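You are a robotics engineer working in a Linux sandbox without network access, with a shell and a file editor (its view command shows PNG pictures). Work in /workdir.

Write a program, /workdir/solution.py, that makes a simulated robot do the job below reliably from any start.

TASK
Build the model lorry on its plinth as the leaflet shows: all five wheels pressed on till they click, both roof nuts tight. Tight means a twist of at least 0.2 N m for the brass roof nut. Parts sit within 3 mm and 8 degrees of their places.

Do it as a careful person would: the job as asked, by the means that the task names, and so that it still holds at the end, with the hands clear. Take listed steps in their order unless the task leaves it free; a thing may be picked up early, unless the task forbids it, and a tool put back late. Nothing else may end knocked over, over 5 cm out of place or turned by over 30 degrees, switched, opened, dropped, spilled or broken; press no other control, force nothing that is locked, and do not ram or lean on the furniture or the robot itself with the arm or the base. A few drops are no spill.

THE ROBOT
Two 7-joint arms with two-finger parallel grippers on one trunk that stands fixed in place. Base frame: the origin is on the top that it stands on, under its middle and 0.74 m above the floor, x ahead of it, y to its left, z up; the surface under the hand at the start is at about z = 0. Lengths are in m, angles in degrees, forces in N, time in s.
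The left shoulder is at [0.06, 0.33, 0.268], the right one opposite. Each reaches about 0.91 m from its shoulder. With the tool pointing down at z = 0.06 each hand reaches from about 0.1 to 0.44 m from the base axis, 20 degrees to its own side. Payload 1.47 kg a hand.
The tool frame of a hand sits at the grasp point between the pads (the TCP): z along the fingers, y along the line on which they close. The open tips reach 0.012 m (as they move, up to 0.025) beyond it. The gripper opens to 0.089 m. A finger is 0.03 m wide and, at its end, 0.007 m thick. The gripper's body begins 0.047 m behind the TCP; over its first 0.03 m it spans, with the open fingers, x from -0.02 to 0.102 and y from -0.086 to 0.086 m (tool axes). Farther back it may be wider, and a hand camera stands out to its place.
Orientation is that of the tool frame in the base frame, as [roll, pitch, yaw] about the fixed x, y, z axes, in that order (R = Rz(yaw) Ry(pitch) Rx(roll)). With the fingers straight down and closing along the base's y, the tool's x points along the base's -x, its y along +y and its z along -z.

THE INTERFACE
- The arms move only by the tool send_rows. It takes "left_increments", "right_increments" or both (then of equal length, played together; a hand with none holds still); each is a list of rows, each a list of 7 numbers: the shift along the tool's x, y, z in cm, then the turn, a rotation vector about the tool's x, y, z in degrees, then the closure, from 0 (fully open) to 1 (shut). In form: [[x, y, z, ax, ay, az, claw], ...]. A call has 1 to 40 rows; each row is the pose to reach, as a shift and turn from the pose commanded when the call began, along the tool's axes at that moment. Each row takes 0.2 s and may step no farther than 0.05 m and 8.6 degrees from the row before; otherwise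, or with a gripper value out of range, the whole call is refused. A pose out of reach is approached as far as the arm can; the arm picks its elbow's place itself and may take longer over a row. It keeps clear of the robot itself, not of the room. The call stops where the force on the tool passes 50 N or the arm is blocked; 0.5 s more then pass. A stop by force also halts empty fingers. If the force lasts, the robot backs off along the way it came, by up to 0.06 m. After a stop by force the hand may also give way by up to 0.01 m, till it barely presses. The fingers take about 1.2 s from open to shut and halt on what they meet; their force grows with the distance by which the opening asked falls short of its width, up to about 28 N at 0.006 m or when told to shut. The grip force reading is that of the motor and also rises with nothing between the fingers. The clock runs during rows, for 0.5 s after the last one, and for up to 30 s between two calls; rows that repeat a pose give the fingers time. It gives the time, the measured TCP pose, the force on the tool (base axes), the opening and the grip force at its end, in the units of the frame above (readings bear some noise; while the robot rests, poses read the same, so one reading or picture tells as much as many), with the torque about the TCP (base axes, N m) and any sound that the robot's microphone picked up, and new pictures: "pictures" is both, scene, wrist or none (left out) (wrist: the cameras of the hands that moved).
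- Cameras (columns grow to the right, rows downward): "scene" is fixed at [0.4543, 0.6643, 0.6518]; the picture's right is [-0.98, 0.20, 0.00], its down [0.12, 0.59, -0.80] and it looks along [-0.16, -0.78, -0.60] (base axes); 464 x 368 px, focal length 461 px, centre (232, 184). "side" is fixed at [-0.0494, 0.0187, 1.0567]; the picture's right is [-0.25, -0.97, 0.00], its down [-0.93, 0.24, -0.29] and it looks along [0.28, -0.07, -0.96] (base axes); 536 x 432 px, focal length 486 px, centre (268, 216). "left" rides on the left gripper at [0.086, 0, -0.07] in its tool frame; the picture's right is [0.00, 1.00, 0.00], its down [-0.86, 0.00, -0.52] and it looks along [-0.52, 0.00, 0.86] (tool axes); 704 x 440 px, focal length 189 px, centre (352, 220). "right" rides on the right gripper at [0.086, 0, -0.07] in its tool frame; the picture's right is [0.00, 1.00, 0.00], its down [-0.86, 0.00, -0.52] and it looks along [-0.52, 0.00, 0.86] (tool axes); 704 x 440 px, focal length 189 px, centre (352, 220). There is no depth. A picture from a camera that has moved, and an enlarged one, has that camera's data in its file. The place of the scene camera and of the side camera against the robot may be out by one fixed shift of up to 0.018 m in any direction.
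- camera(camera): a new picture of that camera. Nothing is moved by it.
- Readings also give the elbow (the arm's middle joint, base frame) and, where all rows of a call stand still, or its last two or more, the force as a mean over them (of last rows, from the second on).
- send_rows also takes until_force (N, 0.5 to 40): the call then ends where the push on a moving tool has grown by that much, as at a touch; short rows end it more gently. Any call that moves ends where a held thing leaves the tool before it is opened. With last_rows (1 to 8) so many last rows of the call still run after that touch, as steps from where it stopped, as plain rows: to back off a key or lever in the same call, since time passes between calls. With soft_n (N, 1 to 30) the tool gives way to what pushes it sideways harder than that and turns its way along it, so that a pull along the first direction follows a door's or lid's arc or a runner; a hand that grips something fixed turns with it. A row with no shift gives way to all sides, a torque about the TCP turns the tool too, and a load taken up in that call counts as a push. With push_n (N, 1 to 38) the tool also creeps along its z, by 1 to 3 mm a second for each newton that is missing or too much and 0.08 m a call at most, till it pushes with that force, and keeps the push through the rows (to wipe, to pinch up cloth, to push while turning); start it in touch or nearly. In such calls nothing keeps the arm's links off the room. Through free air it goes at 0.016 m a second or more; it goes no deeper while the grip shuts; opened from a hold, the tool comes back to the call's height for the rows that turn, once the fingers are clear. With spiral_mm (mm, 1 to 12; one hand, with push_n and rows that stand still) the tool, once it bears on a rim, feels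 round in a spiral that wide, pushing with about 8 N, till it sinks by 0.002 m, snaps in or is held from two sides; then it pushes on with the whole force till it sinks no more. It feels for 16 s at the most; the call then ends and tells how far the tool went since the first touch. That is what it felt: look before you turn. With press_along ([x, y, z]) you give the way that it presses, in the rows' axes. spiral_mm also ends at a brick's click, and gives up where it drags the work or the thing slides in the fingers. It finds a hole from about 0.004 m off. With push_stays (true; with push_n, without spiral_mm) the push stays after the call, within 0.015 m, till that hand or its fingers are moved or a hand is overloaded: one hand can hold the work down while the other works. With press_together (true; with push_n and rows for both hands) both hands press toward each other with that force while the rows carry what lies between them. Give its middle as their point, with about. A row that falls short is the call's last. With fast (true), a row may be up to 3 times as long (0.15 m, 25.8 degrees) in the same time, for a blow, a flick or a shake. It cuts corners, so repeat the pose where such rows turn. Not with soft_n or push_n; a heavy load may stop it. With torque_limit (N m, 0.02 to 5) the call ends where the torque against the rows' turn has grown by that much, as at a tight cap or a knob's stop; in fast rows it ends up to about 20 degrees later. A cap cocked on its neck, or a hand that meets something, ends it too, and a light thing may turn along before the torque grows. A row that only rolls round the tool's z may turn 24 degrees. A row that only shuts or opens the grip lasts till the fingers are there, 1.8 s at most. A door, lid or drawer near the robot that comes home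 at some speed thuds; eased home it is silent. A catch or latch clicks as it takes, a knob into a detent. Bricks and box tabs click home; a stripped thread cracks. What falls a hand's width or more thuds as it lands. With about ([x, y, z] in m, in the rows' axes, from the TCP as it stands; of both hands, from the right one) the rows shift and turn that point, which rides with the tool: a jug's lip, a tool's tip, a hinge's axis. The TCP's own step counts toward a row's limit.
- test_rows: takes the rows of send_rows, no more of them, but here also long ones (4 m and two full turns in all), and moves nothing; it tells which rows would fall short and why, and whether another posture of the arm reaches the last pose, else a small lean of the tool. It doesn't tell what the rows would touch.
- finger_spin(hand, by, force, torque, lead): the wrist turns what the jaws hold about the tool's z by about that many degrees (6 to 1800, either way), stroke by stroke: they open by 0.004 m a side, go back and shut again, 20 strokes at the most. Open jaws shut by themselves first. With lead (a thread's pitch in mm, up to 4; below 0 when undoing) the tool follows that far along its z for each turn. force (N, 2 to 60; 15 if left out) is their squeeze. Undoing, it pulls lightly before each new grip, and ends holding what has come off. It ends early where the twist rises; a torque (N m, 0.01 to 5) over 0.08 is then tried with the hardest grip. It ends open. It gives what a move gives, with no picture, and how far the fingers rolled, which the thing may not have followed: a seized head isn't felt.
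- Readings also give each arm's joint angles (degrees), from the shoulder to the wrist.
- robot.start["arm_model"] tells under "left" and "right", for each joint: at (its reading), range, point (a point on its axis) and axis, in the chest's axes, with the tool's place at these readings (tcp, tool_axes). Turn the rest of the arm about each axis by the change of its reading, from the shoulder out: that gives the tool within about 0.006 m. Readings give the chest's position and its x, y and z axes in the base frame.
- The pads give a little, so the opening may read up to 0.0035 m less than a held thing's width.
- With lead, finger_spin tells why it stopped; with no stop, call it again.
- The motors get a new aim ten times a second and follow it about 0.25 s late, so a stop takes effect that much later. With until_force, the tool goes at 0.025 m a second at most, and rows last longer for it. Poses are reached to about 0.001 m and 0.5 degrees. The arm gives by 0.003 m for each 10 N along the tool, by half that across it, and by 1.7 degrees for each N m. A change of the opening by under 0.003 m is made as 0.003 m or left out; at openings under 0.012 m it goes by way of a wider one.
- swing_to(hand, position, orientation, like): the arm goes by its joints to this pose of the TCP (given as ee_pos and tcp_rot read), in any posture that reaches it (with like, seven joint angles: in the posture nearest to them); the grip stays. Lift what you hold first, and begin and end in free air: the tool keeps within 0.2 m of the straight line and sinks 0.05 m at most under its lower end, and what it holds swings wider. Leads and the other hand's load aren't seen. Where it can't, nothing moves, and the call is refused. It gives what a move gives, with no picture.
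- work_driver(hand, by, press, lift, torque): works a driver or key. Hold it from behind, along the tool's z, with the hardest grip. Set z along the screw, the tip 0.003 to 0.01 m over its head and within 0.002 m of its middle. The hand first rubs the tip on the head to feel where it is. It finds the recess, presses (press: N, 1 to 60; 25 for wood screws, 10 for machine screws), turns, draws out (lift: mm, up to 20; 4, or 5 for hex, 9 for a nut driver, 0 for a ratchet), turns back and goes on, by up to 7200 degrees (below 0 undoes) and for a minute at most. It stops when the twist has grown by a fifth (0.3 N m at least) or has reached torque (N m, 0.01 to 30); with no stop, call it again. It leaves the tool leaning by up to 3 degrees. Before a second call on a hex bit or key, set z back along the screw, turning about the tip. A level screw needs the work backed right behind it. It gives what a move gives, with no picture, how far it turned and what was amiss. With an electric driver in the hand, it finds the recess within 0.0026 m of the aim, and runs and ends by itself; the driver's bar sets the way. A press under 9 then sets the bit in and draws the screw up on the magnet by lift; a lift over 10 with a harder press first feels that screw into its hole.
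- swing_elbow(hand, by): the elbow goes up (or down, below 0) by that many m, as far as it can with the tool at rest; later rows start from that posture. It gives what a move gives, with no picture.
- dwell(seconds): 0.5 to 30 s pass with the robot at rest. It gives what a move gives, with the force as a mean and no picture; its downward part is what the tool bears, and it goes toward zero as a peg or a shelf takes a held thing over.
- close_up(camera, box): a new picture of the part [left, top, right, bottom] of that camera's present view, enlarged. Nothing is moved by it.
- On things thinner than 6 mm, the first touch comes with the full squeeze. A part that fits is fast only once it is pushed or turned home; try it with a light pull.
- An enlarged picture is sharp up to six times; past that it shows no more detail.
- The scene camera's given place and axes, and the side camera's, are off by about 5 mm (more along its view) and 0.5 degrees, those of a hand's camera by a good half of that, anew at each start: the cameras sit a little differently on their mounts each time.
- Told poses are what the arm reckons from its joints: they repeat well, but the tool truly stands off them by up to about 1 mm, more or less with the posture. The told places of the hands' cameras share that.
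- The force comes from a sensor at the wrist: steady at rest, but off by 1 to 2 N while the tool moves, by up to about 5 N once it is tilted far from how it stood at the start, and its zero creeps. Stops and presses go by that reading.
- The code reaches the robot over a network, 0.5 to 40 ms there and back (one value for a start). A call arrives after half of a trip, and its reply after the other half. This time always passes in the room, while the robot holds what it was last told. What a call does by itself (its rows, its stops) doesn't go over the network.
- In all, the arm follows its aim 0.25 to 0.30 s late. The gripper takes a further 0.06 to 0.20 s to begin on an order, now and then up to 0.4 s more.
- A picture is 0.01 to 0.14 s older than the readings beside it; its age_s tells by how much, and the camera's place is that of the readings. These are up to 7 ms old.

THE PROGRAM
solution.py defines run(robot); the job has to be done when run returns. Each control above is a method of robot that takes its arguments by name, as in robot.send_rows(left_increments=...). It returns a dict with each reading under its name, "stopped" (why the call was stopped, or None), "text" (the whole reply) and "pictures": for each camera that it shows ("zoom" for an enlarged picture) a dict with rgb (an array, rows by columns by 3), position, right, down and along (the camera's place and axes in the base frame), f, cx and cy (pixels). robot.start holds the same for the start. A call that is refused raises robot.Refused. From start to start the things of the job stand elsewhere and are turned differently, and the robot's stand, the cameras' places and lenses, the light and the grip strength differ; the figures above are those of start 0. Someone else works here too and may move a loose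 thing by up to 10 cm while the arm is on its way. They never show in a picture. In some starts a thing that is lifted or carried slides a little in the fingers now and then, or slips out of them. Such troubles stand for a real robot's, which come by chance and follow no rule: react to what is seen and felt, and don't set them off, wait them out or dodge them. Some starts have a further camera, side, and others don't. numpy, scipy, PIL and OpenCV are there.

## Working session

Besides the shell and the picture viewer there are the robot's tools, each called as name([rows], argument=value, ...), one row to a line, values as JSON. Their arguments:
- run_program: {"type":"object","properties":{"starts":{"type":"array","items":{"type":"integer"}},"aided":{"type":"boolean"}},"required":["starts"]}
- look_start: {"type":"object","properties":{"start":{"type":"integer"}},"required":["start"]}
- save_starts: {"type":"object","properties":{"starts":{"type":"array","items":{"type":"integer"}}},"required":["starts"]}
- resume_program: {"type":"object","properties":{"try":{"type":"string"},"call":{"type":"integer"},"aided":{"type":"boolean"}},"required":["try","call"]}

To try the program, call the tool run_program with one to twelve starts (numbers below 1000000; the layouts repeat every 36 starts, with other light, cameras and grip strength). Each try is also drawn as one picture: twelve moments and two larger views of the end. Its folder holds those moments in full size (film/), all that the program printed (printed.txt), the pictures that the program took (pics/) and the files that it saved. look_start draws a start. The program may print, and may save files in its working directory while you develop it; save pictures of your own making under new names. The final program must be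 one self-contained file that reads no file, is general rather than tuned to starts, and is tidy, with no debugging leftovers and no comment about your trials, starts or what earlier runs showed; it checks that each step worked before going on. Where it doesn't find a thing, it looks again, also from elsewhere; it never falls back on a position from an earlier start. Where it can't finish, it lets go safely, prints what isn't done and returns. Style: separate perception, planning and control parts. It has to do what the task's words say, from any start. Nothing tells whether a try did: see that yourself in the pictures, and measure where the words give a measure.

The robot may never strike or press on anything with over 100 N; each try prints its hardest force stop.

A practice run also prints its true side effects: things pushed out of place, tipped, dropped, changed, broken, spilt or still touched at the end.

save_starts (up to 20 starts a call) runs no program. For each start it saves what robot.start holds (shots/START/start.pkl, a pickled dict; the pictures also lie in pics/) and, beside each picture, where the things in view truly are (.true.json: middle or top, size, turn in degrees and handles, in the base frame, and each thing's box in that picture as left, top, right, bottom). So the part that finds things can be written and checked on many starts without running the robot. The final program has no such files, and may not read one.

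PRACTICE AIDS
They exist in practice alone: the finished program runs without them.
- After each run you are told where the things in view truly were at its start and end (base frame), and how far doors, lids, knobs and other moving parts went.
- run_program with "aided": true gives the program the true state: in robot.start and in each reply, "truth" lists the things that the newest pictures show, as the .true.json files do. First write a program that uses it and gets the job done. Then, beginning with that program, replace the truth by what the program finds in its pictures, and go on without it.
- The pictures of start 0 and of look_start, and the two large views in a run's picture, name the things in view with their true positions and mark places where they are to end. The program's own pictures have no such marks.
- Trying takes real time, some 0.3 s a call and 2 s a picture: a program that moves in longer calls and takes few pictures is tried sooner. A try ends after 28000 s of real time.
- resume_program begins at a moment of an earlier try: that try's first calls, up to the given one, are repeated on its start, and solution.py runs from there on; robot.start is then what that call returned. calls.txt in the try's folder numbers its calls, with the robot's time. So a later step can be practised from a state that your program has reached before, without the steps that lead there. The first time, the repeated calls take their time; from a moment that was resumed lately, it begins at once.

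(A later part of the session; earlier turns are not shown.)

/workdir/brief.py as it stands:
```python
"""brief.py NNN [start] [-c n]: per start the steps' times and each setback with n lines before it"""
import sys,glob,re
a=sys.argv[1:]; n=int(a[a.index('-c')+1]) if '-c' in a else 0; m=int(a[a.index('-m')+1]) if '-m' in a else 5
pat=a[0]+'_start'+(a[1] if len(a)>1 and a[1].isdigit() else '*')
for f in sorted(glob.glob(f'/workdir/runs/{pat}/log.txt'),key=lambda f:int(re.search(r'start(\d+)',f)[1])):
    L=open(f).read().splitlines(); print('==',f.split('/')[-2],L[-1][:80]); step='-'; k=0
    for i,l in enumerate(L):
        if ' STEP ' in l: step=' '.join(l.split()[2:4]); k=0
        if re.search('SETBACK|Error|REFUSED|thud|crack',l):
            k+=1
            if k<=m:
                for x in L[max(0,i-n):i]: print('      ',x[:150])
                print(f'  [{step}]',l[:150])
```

run_program(starts=[310,312,315,316,306,307,308,309,311,313,314,317])

```text
start 310: the program ran to its end; ended at 1397 s after 1001 calls; force stops 0; side effects: none; picture: runs/040_start310/film.png
truly, at the start (base frame, m): lorry chassis middle [0.241, -0.039, 0.067], turned 165.0 degrees; small clockwork unit middle [0.141, 0.109, 0.019], turned -27.0 degrees; teal bonnet middle [0.365, 0.355, 0.016], turned -34.0 degrees; brass radiator middle [0.503, 0.377, 0.021], turned -155.0 degrees; red cab seat middle [0.36, 0.239, 0.02], turned -48.0 degrees; cream cab roof middle [0.332, 0.123, 0.005], turned 125.0 degrees; wooden load bed middle [0.24, -0.372, 0.025], turned -96.0 degrees; teal sideboard middle [0.094, -0.212, 0.024], turned -86.0 degrees; teal sideboard middle [0.129, -0.209, 0.024], turned -86.0 degrees; cream tailboard middle [0.165, -0.206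, 0.024], turned -86.0 degrees; lorry wheel middle [0.235, 0.317, 0.026], turned -99.0 degrees; lorry wheel middle [0.224, 0.242, 0.026], turned -99.0 degrees; lorry wheel middle [0.281, 0.31, 0.026], turned -99.0 degrees; lorry wheel middle [0.269, 0.235, 0.026], turned -99.0 degrees; steering wheel middle [0.029, 0.169, 0.005], turned 136.0 degrees; brass roof nut middle [0.56, -0.309, 0.007], turned 77.0 degrees
truly, at the end (base frame, m): lorry chassis middle [0.241, -0.04, 0.067], turned 164.0 degrees; small clockwork unit middle [0.321, -0.063, 0.075], turned -16.0 degrees; teal bonnet middle [0.321, -0.063, 0.072], turned 164.0 degrees; brass radiator middle [0.347, -0.07, 0.077], turned -15.0 degrees; red cab seat middle [0.249, -0.043, 0.076], turned 165.0 degrees; cream cab roof middle [0.268, -0.048, 0.119], turned 75.0 degrees; wooden load bed middle [0.18, -0.023, 0.081], turned 164.0 degrees; teal sideboard middle [0.18, -0.047, 0.076], turned 165.0 degrees; teal sideboard middle [0.192, -0.003, 0.076], turned 165.0 degrees; cream tailboard middle [0.138, -0.012, 0.076], turned -106.0 degrees; lorry wheel middle [0.163, -0.061, 0.045], turned 164.0 degrees; lorry wheel middle [0.185, 0.019, 0.045], turned 164.0 degrees; lorry wheel middle [0.31, -0.102, 0.045], turned 164.0 degrees; lorry wheel middle [0.332, -0.022, 0.045], turned -16.0 degrees; steering wheel middle [0.284, -0.052, 0.093], turned -103.0 degrees; brass roof nut middle [0.26, -0.072, 0.13], turned 87.0 degrees
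At the wheel: the wheel slipped from the right hand.
At the wheel: the wheel slipped from the right hand.
At the wheel: the wheel slipped from the right hand.
At the wheel: the wheel slipped from the right hand.
At the radiator: no radiator can be brought to its place.
At the radiator: no radiator can be brought to its place.
At the radiator: no radiator can be brought to its place.
At the steering wheel: the right hand cannot get down there.
At the steering wheel: the right hand cannot get down there.
At the steering wheel: the right hand cannot get down there.
At the steering wheel: the right hand cannot get down there.
At the steering wheel: the steering wheel is not where it was.
The lorry is built.

start 312: the program ran to its end; ended at 1495 s after 941 calls; force stops 0; side effects: none; picture: runs/040_start312/film.png
truly, at the start (base frame, m): lorry chassis middle [0.221, -0.062, 0.067], turned 167.0 degrees; small clockwork unit middle [0.314, 0.275, 0.019], turned 98.0 degrees; teal bonnet middle [0.242, 0.094, 0.016], turned 171.0 degrees; brass radiator middle [0.389, -0.001, 0.021], turned -15.0 degrees; red cab seat middle [0.455, 0.329, 0.02], turned -167.0 degrees; cream cab roof middle [0.439, 0.106, 0.005], turned 107.0 degrees; wooden load bed middle [0.365, -0.368, 0.025], turned 163.0 degrees; teal sideboard middle [0.187, -0.298, 0.024], turned -74.0 degrees; teal sideboard middle [0.222, -0.288, 0.024], turned -74.0 degrees; cream tailboard middle [0.256, -0.278, 0.024], turned -74.0 degrees; lorry wheel middle [0.075, 0.226, 0.026], turned -93.0 degrees; lorry wheel middle [0.072, 0.15, 0.026], turned -93.0 degrees; lorry wheel middle [0.121, 0.224, 0.026], turned -93.0 degrees; lorry wheel middle [0.118, 0.148, 0.026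], turned -93.0 degrees; steering wheel middle [0.309, 0.062, 0.005], turned 22.0 degrees; brass roof nut middle [0.463, -0.038, 0.007], turned 154.0 degrees
truly, at the end (base frame, m): lorry chassis middle [0.221, -0.061, 0.067], turned 167.0 degrees; small clockwork unit middle [0.302, -0.08, 0.075], turned 167.0 degrees; teal bonnet middle [0.302, -0.08, 0.072], turned 167.0 degrees; brass radiator middle [0.328, -0.086, 0.077], turned -13.0 degrees; red cab seat middle [0.229, -0.064, 0.076], turned 167.0 degrees; cream cab roof middle [0.439, 0.106, 0.005], turned 107.0 degrees; wooden load bed middle [0.159, -0.048, 0.081], turned 167.0 degrees; teal sideboard middle [0.187, -0.298, 0.024], turned -74.0 degrees; teal sideboard middle [0.213, -0.29, 0.019], turned -72.0 degrees; cream tailboard middle [0.116, -0.038, 0.076], turned -103.0 degrees; lorry wheel middle [0.143, -0.086, 0.045], turned -13.0 degrees; lorry wheel middle [0.293, -0.12, 0.045], turned 167.0 degrees; lorry wheel middle [0.162, -0.006, 0.045], turned -13.0 degrees; lorry wheel middle [0.311, -0.039, 0.045], turned -13.0 degrees; steering wheel middle [0.264, -0.071, 0.093], turned 62.0 degrees; brass roof nut middle [0.463, -0.038, 0.007], turned 154.0 degrees
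At the wheel: no way for the left arm.
At the radiator: the radiator slipped from the left hand.
At the steering wheel: the fingers missed the steering wheel.
At the sideboard: the sideboard slipped from the left hand.
At the sideboard: the fingers missed the sideboard.
At the sideboard: the fingers missed the sideboard.
At the sideboard: the fingers missed the sideboard.
At the sideboard: the fingers missed the sideboard.
At the sideboard: no sideboard can be brought to its place.
At the sideboard: the fingers missed the sideboard.
At the sideboard: the fingers missed the sideboard.
At the sideboard: the fingers missed the sideboard.
At the sideboard: the fingers missed the sideboard.
At the sideboard: the sideboard is not where it was.
At the sideboard: the fingers missed the sideboard.
At the sideboard: the fingers missed the sideboard.
At the sideboard: the fingers missed the sideboard.
At the sideboard: the fingers missed the sideboard.
At the sideboard: the right arm was stopped: stopped (right hand): the arm was blocked; the commanded pose is now the measured one.
At the sideboard: the fingers missed the sideboard.
At the sideboard: the fingers missed the sideboard.
At the sideboard: the fingers missed the sideboard.
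At the sideboard: the fingers missed the sideboard.
At the sideboard: the fingers missed the sideboard.
At the sideboard: the fingers missed the sideboard.
At the sideboard: the fingers missed the sideboard.
At the sideboard: the fingers missed the sideboard.
Not done: sideboard, sideboard, roof, nut, nut.

start 315: the program ran to its end; ended at 1031 s after 727 calls; force stops 0; side effects: none; picture: runs/040_start315/film.png
truly, at the start (base frame, m): lorry chassis middle [0.207, -0.485, 0.067], turned -20.0 degrees; small clockwork unit middle [0.463, -0.317, 0.019], turned -6.0 degrees; teal bonnet middle [0.55, -0.203, 0.016], turned -59.0 degrees; brass radiator middle [0.414, -0.13, 0.021], turned -72.0 degrees; red cab seat middle [0.266, -0.068, 0.02], turned 1.0 degrees; cream cab roof middle [0.447, -0.42, 0.005], turned 80.0 degrees; wooden load bed middle [0.082, -0.654, 0.025], turned 116.0 degrees; teal sideboard middle [0.289, -0.678, 0.024], turned -102.0 degrees; teal sideboard middle [0.324, -0.686, 0.024], turned -102.0 degrees; cream tailboard middle [0.359, -0.694, 0.024], turned -103.0 degrees; lorry wheel middle [0.237, -0.174, 0.026], turned -102.0 degrees; lorry wheel middle [0.221, -0.248, 0.026], turned -102.0 degrees; lorry wheel middle [0.282, -0.183, 0.026], turned -102.0 degrees; lorry wheel middle [0.266, -0.258, 0.026], turned -102.0 degrees; steering wheel middle [0.401, -0.266, 0.005], turned -135.0 degrees; brass roof nut middle [0.379, -0.458, 0.007], turned 107.0 degrees
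truly, at the end (base frame, m): lorry chassis middle [0.306, -0.544, 0.067], turned -5.0 degrees; small clockwork unit middle [0.223, -0.537, 0.075], turned -5.0 degrees; teal bonnet middle [0.224, -0.538, 0.072], turned 175.0 degrees; brass radiator middle [0.197, -0.535, 0.077], turned -5.0 degrees; red cab seat middle [0.298, -0.543, 0.076], turned -5.0 degrees; cream cab roof middle [0.279, -0.542, 0.119], turned -95.0 degrees; wooden load bed middle [0.369, -0.549, 0.081], turned -4.0 degrees; teal sideboard middle [0.362, -0.572, 0.076], turned -4.0 degrees; teal sideboard middle [0.365, -0.526, 0.076], turned -4.0 degrees; cream tailboard middle [0.414, -0.552, 0.076], turned -94.0 degrees; lorry wheel middle [0.227, -0.496, 0.045], turned -5.0 degrees; lorry wheel middle [0.379, -0.509, 0.045], turned 175.0 degrees; lorry wheel middle [0.22, -0.578, 0.045], turned 175.0 degrees; lorry wheel middle [0.372, -0.591, 0.045], turned 175.0 degrees; steering wheel middle [0.262, -0.54, 0.093], turned 85.0 degrees; brass roof nut middle [0.281, -0.516, 0.13], turned 69.0 degrees
At the roof: the fingers missed the roof.
The lorry is built.

start 316: the program ran to its end; ended at 945 s after 652 calls; force stops 0; side effects: none; picture: runs/040_start316/film.png
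truly, at the start (base frame, m): lorry chassis middle [0.282, -0.041, 0.067], turned -2.0 degrees; small clockwork unit middle [0.483, -0.001, 0.019], turned 65.0 degrees; teal bonnet middle [0.279, 0.084, 0.016], turned 77.0 degrees; brass radiator middle [0.169, 0.301, 0.021], turned -166.0 degrees; red cab seat middle [0.41, 0.235, 0.02], turned -2.0 degrees; cream cab roof middle [0.431, -0.189, 0.005], turned 99.0 degrees; wooden load bed middle [0.536, -0.352, 0.025], turned -141.0 degrees; teal sideboard middle [0.276, -0.28, 0.024], turned -94.0 degrees; teal sideboard middle [0.312, -0.282, 0.024], turned -94.0 degrees; cream tailboard middle [0.348, -0.285, 0.024], turned -94.0 degrees; lorry wheel middle [0.164, 0.214, 0.026], turned -89.0 degrees; lorry wheel middle [0.165, 0.138, 0.026], turned -89.0 degrees; lorry wheel middle [0.21, 0.215, 0.026], turned -89.0 degrees; lorry wheel middle [0.211, 0.139, 0.026], turned -89.0 degrees; steering wheel middle [0.457, 0.069, 0.005], turned 174.0 degrees; brass roof nut middle [0.272, -0.173, 0.007], turned 51.0 degrees
truly, at the end (base frame, m): lorry chassis middle [0.282, -0.041, 0.067], turned -2.0 degrees; small clockwork unit middle [0.199, -0.038, 0.075], turned -2.0 degrees; teal bonnet middle [0.199, -0.038, 0.072], turned -2.0 degrees; brass radiator middle [0.173, -0.037, 0.077], turned -2.0 degrees; red cab seat middle [0.275, -0.041, 0.076], turned -2.0 degrees; cream cab roof middle [0.256, -0.04, 0.119], turned 88.0 degrees; wooden load bed middle [0.346, -0.043, 0.081], turned -2.0 degrees; teal sideboard middle [0.339, -0.066, 0.076], turned -2.0 degrees; teal sideboard middle [0.341, -0.021, 0.076], turned -2.0 degrees; cream tailboard middle [0.39, -0.045, 0.076], turned -91.0 degrees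; lorry wheel middle [0.354, -0.002, 0.045], turned 178.0 degrees; lorry wheel middle [0.351, -0.085, 0.045], turned 178.0 degrees; lorry wheel middle [0.201, 0.003, 0.045], turned -2.0 degrees; lorry wheel middle [0.198, -0.08, 0.045], turned 178.0 degrees; steering wheel middle [0.238, -0.039, 0.093], turned -128.0 degrees; brass roof nut middle [0.256, -0.014, 0.13], turned 46.0 degrees
The lorry is built.

start 306: the program ran to its end; ended at 970 s after 673 calls; force stops 0; side effects: none; picture: runs/040_start306/film.png
truly, at the start (base frame, m): lorry chassis middle [0.36, -0.05, 0.067], turned -90.0 degrees; small clockwork unit middle [0.19, 0.184, 0.019], turned -92.0 degrees; teal bonnet middle [0.168, -0.005, 0.016], turned 129.0 degrees; brass radiator middle [0.133, 0.225, 0.021], turned 65.0 degrees; red cab seat middle [0.242, 0.289, 0.02], turned 101.0 degrees; cream cab roof middle [0.533, -0.337, 0.005], turned -35.0 degrees; wooden load bed middle [0.382, -0.456, 0.025], turned 106.0 degrees; teal sideboard middle [0.258, -0.306, 0.024], turned -96.0 degrees; teal sideboard middle [0.294, -0.31, 0.024], turned -96.0 degrees; cream tailboard middle [0.329, -0.314, 0.024], turned -96.0 degrees; lorry wheel middle [0.282, 0.227, 0.026], turned -92.0 degrees; lorry wheel middle [0.279, 0.151, 0.026], turned -92.0 degrees; lorry wheel middle [0.328, 0.226, 0.026], turned -92.0 degrees; lorry wheel middle [0.325, 0.15, 0.026], turned -92.0 degrees; steering wheel middle [0.457, -0.143, 0.005], turned 157.0 degrees; brass roof nut middle [0.38, -0.222, 0.007], turned -73.0 degrees
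truly, at the end (base frame, m): lorry chassis middle [0.36, -0.05, 0.067], turned -90.0 degrees; small clockwork unit middle [0.36, 0.033, 0.075], turned -90.0 degrees; teal bonnet middle [0.36, 0.034, 0.072], turned 90.0 degrees; brass radiator middle [0.36, 0.06, 0.077], turned -90.0 degrees; red cab seat middle [0.36, -0.042, 0.076], turned -90.0 degrees; cream cab roof middle [0.36, -0.024, 0.119], turned 0.0 degrees; wooden load bed middle [0.36, -0.114, 0.081], turned -90.0 degrees; teal sideboard middle [0.337, -0.108, 0.076], turned -90.0 degrees; teal sideboard middle [0.383, -0.108, 0.076], turned -90.0 degrees; cream tailboard middle [0.36, -0.158, 0.076], turned 180.0 degrees; lorry wheel middle [0.318, 0.033, 0.045], turned 90.0 degrees; lorry wheel middle [0.401, 0.033, 0.045], turned 90.0 degrees; lorry wheel middle [0.318, -0.12, 0.045], turned -90.0 degrees; lorry wheel middle [0.401, -0.12, 0.045], turned 90.0 degrees; steering wheel middle [0.36, -0.006, 0.093], turned 171.0 degrees; brass roof nut middle [0.334, -0.023, 0.13], turned -151.0 degrees
At the clockwork unit: the fingers missed the clockwork unit.
At the load bed: the right hand did not arrive: stopped in row 1 (right hand): the force on the tool changed by as much as was asked; the commanded pose now lies on the row's line, as far along as the tool got.
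The lorry is built.

start 307: the program ran to its end; ended at 991 s after 677 calls; force stops 0; side effects: none; picture: runs/040_start307/film.png
truly, at the start (base frame, m): lorry chassis middle [0.276, -0.079, 0.067], turned 12.0 degrees; small clockwork unit middle [0.411, 0.305, 0.019], turned 125.0 degrees; teal bonnet middle [0.475, 0.126, 0.016], turned -5.0 degrees; brass radiator middle [0.199, 0.317, 0.021], turned -44.0 degrees; red cab seat middle [0.471, 0.225, 0.02], turned -19.0 degrees; cream cab roof middle [0.371, 0.083, 0.005], turned -73.0 degrees; wooden load bed middle [0.417, -0.424, 0.025], turned -21.0 degrees; teal sideboard middle [0.275, -0.231, 0.024], turned -89.0 degrees; teal sideboard middle [0.311, -0.23, 0.024], turned -89.0 degrees; cream tailboard middle [0.347, -0.229, 0.024], turned -89.0 degrees; lorry wheel middle [0.187, 0.22, 0.026], turned -98.0 degrees; lorry wheel middle [0.176, 0.145, 0.026], turned -98.0 degrees; lorry wheel middle [0.232, 0.213, 0.026], turned -98.0 degrees; lorry wheel middle [0.221, 0.138, 0.026], turned -98.0 degrees; steering wheel middle [0.503, 0.044, 0.005], turned 141.0 degrees; brass roof nut middle [0.495, -0.174, 0.007], turned -154.0 degrees
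truly, at the end (base frame, m): lorry chassis middle [0.276, -0.079, 0.067], turned 12.0 degrees; small clockwork unit middle [0.195, -0.097, 0.075], turned 12.0 degrees; teal bonnet middle [0.195, -0.097, 0.072], turned 12.0 degrees; brass radiator middle [0.169, -0.102, 0.077], turned 12.0 degrees; red cab seat middle [0.269, -0.081, 0.076], turned 12.0 degrees; cream cab roof middle [0.25, -0.085, 0.119], turned 102.0 degrees; wooden load bed middle [0.339, -0.065, 0.081], turned 12.0 degrees; teal sideboard middle [0.338, -0.089, 0.076], turned 12.0 degrees; teal sideboard middle [0.329, -0.044, 0.076], turned 13.0 degrees; cream tailboard middle [0.382, -0.056, 0.076], turned -78.0 degrees; lorry wheel middle [0.336, -0.024, 0.045], turned 12.0 degrees; lorry wheel middle [0.187, -0.056, 0.045], turned 12.0 degrees; lorry wheel middle [0.354, -0.105, 0.045], turned -168.0 degrees; lorry wheel middle [0.204, -0.137, 0.045], turned -168.0 degrees; steering wheel middle [0.233, -0.088, 0.093], turned 141.0 degrees; brass roof nut middle [0.256, -0.11, 0.13], turned 66.0 degrees
The lorry is built.

start 308: the program ran to its end; ended at 1008 s after 724 calls; force stops 0; side effects: none; picture: runs/040_start308/film.png
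truly, at the start (base frame, m): lorry chassis middle [0.223, -0.155, 0.067], turned 54.0 degrees; small clockwork unit middle [0.447, 0.165, 0.019], turned -149.0 degrees; teal bonnet middle [0.555, 0.187, 0.016], turned -76.0 degrees; brass radiator middle [0.474, -0.109, 0.021], turned -137.0 degrees; red cab seat middle [0.141, 0.179, 0.02], turned 49.0 degrees; cream cab roof middle [0.459, -0.286, 0.005], turned -13.0 degrees; wooden load bed middle [0.524, -0.471, 0.025], turned -152.0 degrees; teal sideboard middle [0.299, -0.445, 0.024], turned -74.0 degrees; teal sideboard middle [0.333, -0.435, 0.024], turned -74.0 degrees; cream tailboard middle [0.368, -0.425, 0.024], turned -74.0 degrees; lorry wheel middle [0.315, 0.104, 0.026], turned -72.0 degrees; lorry wheel middle [0.339, 0.032, 0.026], turned -72.0 degrees; lorry wheel middle [0.359, 0.118, 0.026], turned -72.0 degrees; lorry wheel middle [0.383, 0.046, 0.026], turned -72.0 degrees; steering wheel middle [0.418, -0.144, 0.005], turned -47.0 degrees; brass roof nut middle [0.395, -0.549, 0.007], turned -55.0 degrees
truly, at the end (base frame, m): lorry chassis middle [0.245, -0.114, 0.067], turned 54.0 degrees; small clockwork unit middle [0.196, -0.181, 0.075], turned 53.0 degrees; teal bonnet middle [0.196, -0.181, 0.072], turned 53.0 degrees; brass radiator middle [0.18, -0.203, 0.077], turned 54.0 degrees; red cab seat middle [0.24, -0.121, 0.076], turned 54.0 degrees; cream cab roof middle [0.229, -0.136, 0.119], turned -36.0 degrees; wooden load bed middle [0.283, -0.063, 0.081], turned 53.0 degrees; teal sideboard middle [0.298, -0.081, 0.076], turned -127.0 degrees; teal sideboard middle [0.261, -0.054, 0.076], turned 53.0 degrees; cream tailboard middle [0.31, -0.028, 0.076], turned -37.0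 degrees; lorry wheel middle [0.253, -0.034, 0.045], turned -126.0 degrees; lorry wheel middle [0.162, -0.157, 0.045], turned -126.0 degrees; lorry wheel middle [0.32, -0.083, 0.045], turned -126.0 degrees; lorry wheel middle [0.229, -0.206, 0.045], turned -126.0 degrees; steering wheel middle [0.219, -0.15, 0.093], turned -159.0 degrees; brass roof nut middle [0.25, -0.152, 0.13], turned 44.0 degrees
The lorry is built.

start 309: the program ran to its end; ended at 1016 s after 715 calls; force stops 0; side effects: none; picture: runs/040_start309/film.png
truly, at the start (base frame, m): lorry chassis middle [0.36, -0.05, 0.067], turned -90.0 degrees; small clockwork unit middle [0.102, 0.003, 0.019], turned 45.0 degrees; teal bonnet middle [0.503, 0.298, 0.016], turned -4.0 degrees; brass radiator middle [0.372, 0.16, 0.021], turned 133.0 degrees; red cab seat middle [0.468, 0.087, 0.02], turned 3.0 degrees; cream cab roof middle [0.189, -0.001, 0.005], turned -13.0 degrees; wooden load bed middle [0.477, -0.294, 0.025], turned -14.0 degrees; teal sideboard middle [0.252, -0.323, 0.024], turned -50.0 degrees; teal sideboard middle [0.279, -0.299, 0.024], turned -50.0 degrees; cream tailboard middle [0.307, -0.276, 0.024], turned -50.0 degrees; lorry wheel middle [0.26, 0.266, 0.026], turned -101.0 degrees; lorry wheel middle [0.246, 0.191, 0.026], turned -101.0 degrees; lorry wheel middle [0.306, 0.257, 0.026], turned -101.0 degrees; lorry wheel middle [0.292, 0.182, 0.026], turned -101.0 degrees; steering wheel middle [0.254, 0.098, 0.005], turned -173.0 degrees; brass roof nut middle [0.436, -0.415, 0.007], turned 16.0 degrees
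truly, at the end (base frame, m): lorry chassis middle [0.36, -0.05, 0.067], turned -90.0 degrees; small clockwork unit middle [0.36, 0.032, 0.075], turned 90.0 degrees; teal bonnet middle [0.359, 0.032, 0.072], turned -90.0 degrees; brass radiator middle [0.36, 0.059, 0.077], turned 90.0 degrees; red cab seat middle [0.36, -0.042, 0.076], turned -90.0 degrees; cream cab roof middle [0.36, -0.024, 0.119], turned 0.0 degrees; wooden load bed middle [0.361, -0.114, 0.081], turned -89.0 degrees; teal sideboard middle [0.338, -0.109, 0.076], turned -89.0 degrees; teal sideboard middle [0.384, -0.109, 0.076], turned -89.0 degrees; cream tailboard middle [0.361, -0.159, 0.076], turned 0.0 degrees; lorry wheel middle [0.402, -0.12, 0.045], turned -90.0 degrees; lorry wheel middle [0.401, 0.033, 0.045], turned -90.0 degrees; lorry wheel middle [0.319, -0.121, 0.045], turned -90.0 degrees; lorry wheel middle [0.318, 0.032, 0.045], turned 90.0 degrees; steering wheel middle [0.36, -0.006, 0.093], turned 98.0 degrees; brass roof nut middle [0.334, -0.024, 0.13], turned -31.0 degrees
At the clockwork unit: the clockwork unit is not where it was.
The lorry is built.

start 311: the program ran to its end; ended at 985 s after 702 calls; force stops 0; side effects: none; picture: runs/040_start311/film.png
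truly, at the start (base frame, m): lorry chassis middle [0.36, -0.35, 0.067], turned -90.0 degrees; small clockwork unit middle [0.133, -0.244, 0.019], turned -130.0 degrees; teal bonnet middle [0.58, -0.087, 0.016], turned 149.0 degrees; brass radiator middle [0.177, 0.025, 0.021], turned -64.0 degrees; red cab seat middle [0.157, -0.183, 0.02], turned -98.0 degrees; cream cab roof middle [0.469, -0.414, 0.005], turned 1.0 degrees; wooden load bed middle [0.214, -0.387, 0.025], turned 164.0 degrees; teal sideboard middle [0.119, -0.508, 0.024], turned -104.0 degrees; teal sideboard middle [0.154, -0.516, 0.024], turned -104.0 degrees; cream tailboard middle [0.189, -0.525, 0.024], turned -104.0 degrees; lorry wheel middle [0.238, -0.077, 0.026], turned -54.0 degrees; lorry wheel middle [0.282, -0.139, 0.026], turned -54.0 degrees; lorry wheel middle [0.276, -0.051, 0.026], turned -54.0 degrees; lorry wheel middle [0.32, -0.112, 0.026], turned -54.0 degrees; steering wheel middle [0.397, -0.114, 0.005], turned -77.0 degrees; brass roof nut middle [0.49, -0.572, 0.007], turned -111.0 degrees
truly, at the end (base frame, m): lorry chassis middle [0.359, -0.35, 0.067], turned -90.0 degrees; small clockwork unit middle [0.359, -0.267, 0.075], turned -90.0 degrees; teal bonnet middle [0.359, -0.268, 0.072], turned 91.0 degrees; brass radiator middle [0.359, -0.241, 0.077], turned -89.0 degrees; red cab seat middle [0.359, -0.343, 0.076], turned -89.0 degrees; cream cab roof middle [0.36, -0.324, 0.119], turned -180.0 degrees; wooden load bed middle [0.36, -0.414, 0.081], turned -88.0 degrees; teal sideboard middle [0.383, -0.407, 0.076], turned -88.0 degrees; teal sideboard middle [0.336, -0.409, 0.076], turned -88.0 degrees; cream tailboard middle [0.361, -0.458, 0.076],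 turned 0.0 degrees; lorry wheel middle [0.318, -0.268, 0.045], turned 90.0 degrees; lorry wheel middle [0.401, -0.267, 0.045], turned -90.0 degrees; lorry wheel middle [0.318, -0.421, 0.045], turned -90.0 degrees; lorry wheel middle [0.401, -0.42, 0.045], turned 90.0 degrees; steering wheel middle [0.359, -0.306, 0.093], turned -32.0 degrees; brass roof nut middle [0.385, -0.323, 0.13], turned 156.0 degrees
At the sideboard: the sideboard slipped from the right hand.
At the roof: no roof can be brought to its place.
At the roof: no roof can be brought to its place.
The lorry is built.

start 313: the program ran to its end; ended at 353 s after 229 calls; force stops 0; side effects: none; picture: runs/040_start313/film.png
truly, at the start (base frame, m): lorry chassis middle [0.233, 0.074, 0.067], turned 178.0 degrees; small clockwork unit middle [0.629, 0.175, 0.019], turned -2.0 degrees; teal bonnet middle [0.41, 0.06, 0.016], turned -7.0 degrees; brass radiator middle [0.489, 0.358, 0.021], turned 156.0 degrees; red cab seat middle [0.502, 0.219, 0.02], turned -68.0 degrees; cream cab roof middle [0.306, -0.062, 0.005], turned 168.0 degrees; wooden load bed middle [0.283, -0.407, 0.025], turned -9.0 degrees; teal sideboard middle [0.159, -0.243, 0.024], turned -89.0 degrees; teal sideboard middle [0.195, -0.243, 0.024], turned -89.0 degrees; cream tailboard middle [0.231, -0.242, 0.024], turned -89.0 degrees; lorry wheel middle [0.224, 0.313, 0.026], turned -89.0 degrees; lorry wheel middle [0.226, 0.237, 0.026], turned -89.0 degrees; lorry wheel middle [0.27, 0.314, 0.026], turned -89.0 degrees; lorry wheel middle [0.272, 0.238, 0.026], turned -89.0 degrees; steering wheel middle [0.398, -0.111, 0.005], turned 139.0 degrees; brass roof nut middle [0.161, -0.062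, 0.007], turned -35.0 degrees
truly, at the end (base frame, m): lorry chassis middle [0.233, 0.074, 0.067], turned 178.0 degrees; small clockwork unit middle [0.629, 0.175, 0.019], turned -2.0 degrees; teal bonnet middle [0.41, 0.06, 0.016], turned -7.0 degrees; brass radiator middle [0.489, 0.358, 0.021], turned 156.0 degrees; red cab seat middle [0.502, 0.219, 0.02], turned -68.0 degrees; cream cab roof middle [0.306, -0.062, 0.005], turned 168.0 degrees; wooden load bed middle [0.283, -0.407, 0.025], turned -9.0 degrees; teal sideboard middle [0.159, -0.243, 0.024], turned -89.0 degrees; teal sideboard middle [0.195, -0.243, 0.024], turned -89.0 degrees; cream tailboard middle [0.231, -0.242, 0.024], turned -89.0 degrees; lorry wheel middle [0.161, 0.035, 0.045], turned 178.0 degrees; lorry wheel middle [0.314, 0.029, 0.045], turned 178.0 degrees; lorry wheel middle [0.318, 0.112, 0.045], turned -2.0 degrees; lorry wheel middle [0.165, 0.118, 0.045], turned 178.0 degrees; steering wheel middle [0.398, -0.111, 0.005], turned 139.0 degrees; brass roof nut middle [0.161, -0.062, 0.007], turned -35.0 degrees
At the clockwork unit: no clockwork unit can be brought to its place.
At the clockwork unit: no clockwork unit can be brought to its place.
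At the clockwork unit: no clockwork unit can be brought to its place.
At the clockwork unit: no clockwork unit can be brought to its place.
Not done: clockwork unit, radiator, bonnet, steering wheel, seat, load bed, tailboard, sideboard, sideboard, roof, nut, nut.

start 314: the program ran to its end; ended at 1234 s after 902 calls; force stops 0; side effects: none; picture: runs/040_start314/film.png
truly, at the start (base frame, m): lorry chassis middle [0.31, 0.0, 0.067], turned -90.0 degrees; small clockwork unit middle [0.43, 0.267, 0.019], turned -14.0 degrees; teal bonnet middle [0.17, 0.062, 0.016], turned -134.0 degrees; brass radiator middle [0.427, -0.045, 0.021], turned -100.0 degrees; red cab seat middle [0.002, 0.122, 0.02], turned 39.0 degrees; cream cab roof middle [0.426, -0.17, 0.005], turned 86.0 degrees; wooden load bed middle [0.284, -0.338, 0.025], turned 27.0 degrees; teal sideboard middle [0.176, -0.198, 0.024], turned -99.0 degrees; teal sideboard middle [0.212, -0.203, 0.024], turned -99.0 degrees; cream tailboard middle [0.248, -0.209, 0.024], turned -99.0 degrees; lorry wheel middle [0.303, 0.309, 0.026], turned -120.0 degrees; lorry wheel middle [0.266, 0.243, 0.026], turned -120.0 degrees; lorry wheel middle [0.343, 0.287, 0.026], turned -120.0 degrees; lorry wheel middle [0.306, 0.221, 0.026], turned -120.0 degrees; steering wheel middle [0.5, 0.362, 0.005], turned 147.0 degrees; brass roof nut middle [0.448, 0.075, 0.007], turned 141.0 degrees
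truly, at the end (base frame, m): lorry chassis middle [0.31, -0.001, 0.067], turned -90.0 degrees; small clockwork unit middle [0.311, 0.083, 0.075], turned -90.0 degrees; teal bonnet middle [0.312, 0.083, 0.072], turned -91.0 degrees; brass radiator middle [0.311, 0.109, 0.077], turned -90.0 degrees; red cab seat middle [0.31, 0.008, 0.076], turned -90.0 degrees; cream cab roof middle [0.311, 0.026, 0.119], turned 179.0 degrees; wooden load bed middle [0.31, -0.064, 0.081], turned -91.0 degrees; teal sideboard middle [0.333, -0.059, 0.076], turned -91.0 degrees; teal sideboard middle [0.287, -0.058, 0.076], turned -91.0 degrees; cream tailboard middle [0.309, -0.109, 0.076], turned -1.0 degrees; lorry wheel middle [0.351, -0.071, 0.045], turned 90.0 degrees; lorry wheel middle [0.352, 0.082, 0.045], turned -90.0 degrees; lorry wheel middle [0.268, -0.07, 0.045], turned 90.0 degrees; lorry wheel middle [0.269, 0.083, 0.045], turned 90.0 degrees; steering wheel middle [0.31, 0.043, 0.093], turned 151.0 degrees; brass roof nut middle [0.336, 0.026, 0.13], turned 151.0 degrees
At the wheel: the wheel slipped from the right hand.
At the bonnet: the bonnet slipped from the right hand.
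At the seat: no way for the right arm.
The lorry is built.

start 317: the program ran to its end; ended at 1006 s after 708 calls; force stops 0; side effects: none; picture: runs/040_start317/film.png
truly, at the start (base frame, m): lorry chassis middle [0.247, 0.025, 0.067], turned 21.0 degrees; small clockwork unit middle [0.189, 0.215, 0.019], turned -87.0 degrees; teal bonnet middle [0.591, 0.236, 0.016], turned 107.0 degrees; brass radiator middle [0.504, 0.113, 0.021], turned -146.0 degrees; red cab seat middle [0.444, 0.268, 0.02], turned -21.0 degrees; cream cab roof middle [0.343, -0.141, 0.005], turned 81.0 degrees; wooden load bed middle [0.538, -0.336, 0.025], turned 65.0 degrees; teal sideboard middle [0.251, -0.337, 0.024], turned -66.0 degrees; teal sideboard middle [0.284, -0.323, 0.024], turned -66.0 degrees; cream tailboard middle [0.317, -0.308, 0.024], turned -66.0 degrees; lorry wheel middle [0.257, 0.239, 0.026], turned -90.0 degrees; lorry wheel middle [0.257, 0.163, 0.026], turned -90.0 degrees; lorry wheel middle [0.303, 0.239, 0.026], turned -90.0 degrees; lorry wheel middle [0.303, 0.163, 0.026], turned -90.0 degrees; steering wheel middle [0.443, -0.251, 0.005], turned 21.0 degrees; brass roof nut middle [0.211, -0.104, 0.007], turned -6.0 degrees
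truly, at the end (base frame, m): lorry chassis middle [0.247, 0.025, 0.067], turned 21.0 degrees; small clockwork unit middle [0.17, -0.004, 0.075], turned 20.0 degrees; teal bonnet middle [0.169, -0.004, 0.072], turned 21.0 degrees; brass radiator middle [0.145, -0.014, 0.077], turned 21.0 degrees; red cab seat middle [0.24, 0.023, 0.076], turned 21.0 degrees; cream cab roof middle [0.223, 0.015, 0.119], turned -70.0 degrees; wooden load bed middle [0.307, 0.047, 0.081], turned 21.0 degrees; teal sideboard middle [0.292, 0.066, 0.076], turned 21.0 degrees; teal sideboard middle [0.309, 0.024, 0.076], turned 22.0 degrees; cream tailboard middle [0.347, 0.064, 0.076], turned -69.0 degrees; lorry wheel middle [0.184, -0.043, 0.045], turned -159.0 degrees; lorry wheel middle [0.327, 0.011, 0.045], turned -159.0 degrees; lorry wheel middle [0.155, 0.035, 0.045], turned 21.0 degrees; lorry wheel middle [0.298, 0.088, 0.045], turned 21.0 degrees; steering wheel middle [0.206, 0.01, 0.093], turned 69.0 degrees; brass roof nut middle [0.213, 0.04, 0.13], turned 132.0 degrees
At the clockwork unit: the clockwork unit is not where it was.
At the bonnet: no bonnet can be brought to its place.
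At the bonnet: no bonnet can be brought to its place.
The lorry is built.
```

```bash
cd /workdir; ls; wc -l src/*; python brief.py 040 313 | head -80
```

```text
brief.py
dev_tools.py
ed.py
exp
lab.py
log.txt
mk.sh
mont.py
off.py
old_solution.py
pics
runs
shots
solution.py
src
src_036
src_037
src_039
src_040
src_old
start0
v
   300 src/a_geometry.py
   154 src/b1_shapes.py
    56 src/b2_robot.py
   307 src/b3_kit.py
   248 src/c1_edges.py
   144 src/c2_search.py
    82 src/c3_room.py
   257 src/c4_bench.py
   103 src/d1_kinematics.py
   251 src/d2_reach.py
   408 src/d3_planner.py
   233 src/e1_arm.py
   122 src/f1_scout.py
   274 src/f2_fitter.py
   151 src/f3_builder.py
  3090 total
== 040_start313 229 END real 746 cpu 92 fitted 4
  [4 clockwork] 226 SETBACK no clockwork unit can be brought to its place
  [4 clockwork] 226 SETBACK no clockwork unit can be brought to its place
  [4 clockwork] 226 SETBACK no clockwork unit can be brought to its place
  [4 clockwork] 226 SETBACK no clockwork unit can be brought to its place
```

```bash
cd /workdir; cat src/f3_builder.py
```

```text
class Builder:
    """Works through the leaflet, and mends what goes wrong on the way."""

    ACTIONS = 24

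    def __init__(self, robot):
        self.arms = [Arm(robot, side) for side in ("left", "right")]
        self.bench = Bench()
        self.reach = Reach(self.bench, self.arms)
        self.planner = Planner(self.bench, self.reach)
        self.arranger = Arranger(self.bench, self.reach, self.planner)
        self.pilot = Pilot(self.arms, self.reach)
        self.scout = Scout(self.bench, self.reach, self.pilot)
        self.fitter = Fitter(self.bench, self.planner, self.pilot, self.scout)
        self.fastener = Fastener(self.bench, self.planner, self.pilot, self.scout)
        self.fitted = {}
        self.site = None
        self.towed = False
        self.tries_in_hand = 0

    @property
    def remaining(self):
        return [step for step in LEAFLET if step not in self.fitted]

    @property
    def clicks(self):
        return sum(arm.clicks for arm in self.arms)

    def build(self):
        if self.bench.room.field is None:
            self.scout.survey()
        for step in self.remaining:
            trace("step", self, step)
            if not self.carry_out(step):
                break
        self.finish()

    def carry_out(self, step):
        """Keep at a step till it is done, each time another way; at a dead end, with less room asked for the arms."""
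        self.reach.shunned, self.reach.barred, self.reach.slack = [], [], 0.0
        clicks = self.clicks
        for _ in range(self.ACTIONS):
            try:
                if self.advance(step, clicks):
                    return True
            except Setback as setback:
                print(f"At the {step.kind.name}: {setback}.")
                trace("setback", self, setback)
                if isinstance(setback, DeadEnd):
                    self.think_again(step)
                elif isinstance(setback, Misfit):
                    self.tries_in_hand = max(self.tries_in_hand, 2)
                elif not isinstance(setback, Upset) and self.arms[0].stand:
                    (self.reach.barred if isinstance(setback, Barred) else self.reach.shunned).append(self.arms[0].stand)
                if self.reach.slack > 16 * MM:
                    break
        return False

    def think_again(self, step):
        """Ask for less room, and doubt both the site of the chassis and the poses of parts that have strayed."""
        self.reach.slack += 5 * MM
        self.site = None
        for part in self.bench.standing:
            if part.stray and part.kind is step.kind:
                part.mark()
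                part.lose()

    def advance(self, step, clicks):
        """Do the next thing that a step needs, from whatever state. Tells whether the step is done."""
        self.scout.search({step.kind, step.bearer, *BASES} if self.reach.slack else ())
        self.bench.level()
        if self.bench.bearer(step) not in self.bench.placed:
            raise DeadEnd(f"the {step.bearer.name} is not to be found")
        if arm := next((arm for arm in self.arms if arm.held), None):
            self.get_rid(arm, step)
        elif move := self.mend_site():
            self.perform(move)
        elif part := self.bench.occupant(step):
            return self.make_fast(step, part, clicks)
        else:
            self.perform(self.fetching(step))
        return False

    def perform(self, move):
        self.tries_in_hand = 0
        self.fitter.bring(move)
        self.towed |= move.part.kind is WHEEL_RACK

    def mend_site(self):
        """A move toward a better site for the chassis, if it has come to stand where the arms cannot work on it."""
        if self.site is not None and np.less(gap(self.site, self.bench.chassis.pose), (0.02, 10 * DEG)).all():
            return None
        move = self.arranger.better_site(self.remaining)
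        self.site = None if move else self.bench.chassis.pose
        return move

    def fetching(self, step):
        """The next move toward having a part in a step's place. A rack is drawn aside once at most."""
        loose = [part for part in self.bench.placed if part.kind not in BASES and part not in self.fitted.values()]
        if move := self.arranger.tidying(loose, step):
            return move
        parts = [part for part in loose if part.kind is step.kind]
        move = self.planner.next_move(parts, step)
        rack = self.bench.all(WHEEL_RACK)[0]
        if (not move or move.cost > 2.2) and not self.towed and any(part.bearer is rack for part in parts):
            move = self.arranger.towing(rack) or move
        move = move or next(filter(None, map(self.arranger.clearing, parts)), None)
        if not move and self.reach.slack:
            move = next(filter(None, (self.arranger.dragging(part) for part in parts if part.stray)), None)
        if move is None:
            raise DeadEnd(f"no {step.kind.name} can be brought to its place")
        return move

    def get_rid(self, arm, step=None):
        """Go on with a part that a setback has left in the hand: two more tries at its place, then a stop for it."""
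        again = step and arm.held.kind is step.kind and self.planner.putting(arm, step)
        places = [step] * 2 * bool(again) + list(self.planner.stowing(arm))
        if not places:
            raise DeadEnd(f"nowhere to put the {arm.held.kind.name}")
        self.tries_in_hand += 1
        self.fitter.set_down(arm, places[min(self.tries_in_hand, len(places)) - 1])

    def make_fast(self, step, part, clicks):
        if step.kind is NUT:
            self.fastener.screw(step, part)
        elif step.kind in (WHEEL, STEERING_WHEEL):
            if self.clicks == clicks:
                (self.fastener.squeeze if step.kind is WHEEL else self.fastener.press)(step, part)
            if self.clicks == clicks:
                raise Setback(f"the {step.kind.name} has not clicked")
        part.put(part.kind.nearest(step.pose(), part.mounting), part.bearer)
        self.fitted[step] = part
        return True

    def finish(self):
        """Put down what is still held, take the hands away and tell what is not done."""
        for arm in list(self.arms):
            for action in (self.get_rid, self.fitter.let_go, self.pilot.park):
                try:
                    if arm.held or action == self.pilot.park:
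                        action(arm)
                except Setback as setback:
                    print(f"At the end: {setback}.")
        names = [step.kind.name for step in self.remaining]
        print("Not done: " + ", ".join(names) + "." if names else "The lorry is built.")


def run(robot):
    Builder(robot).build()
```

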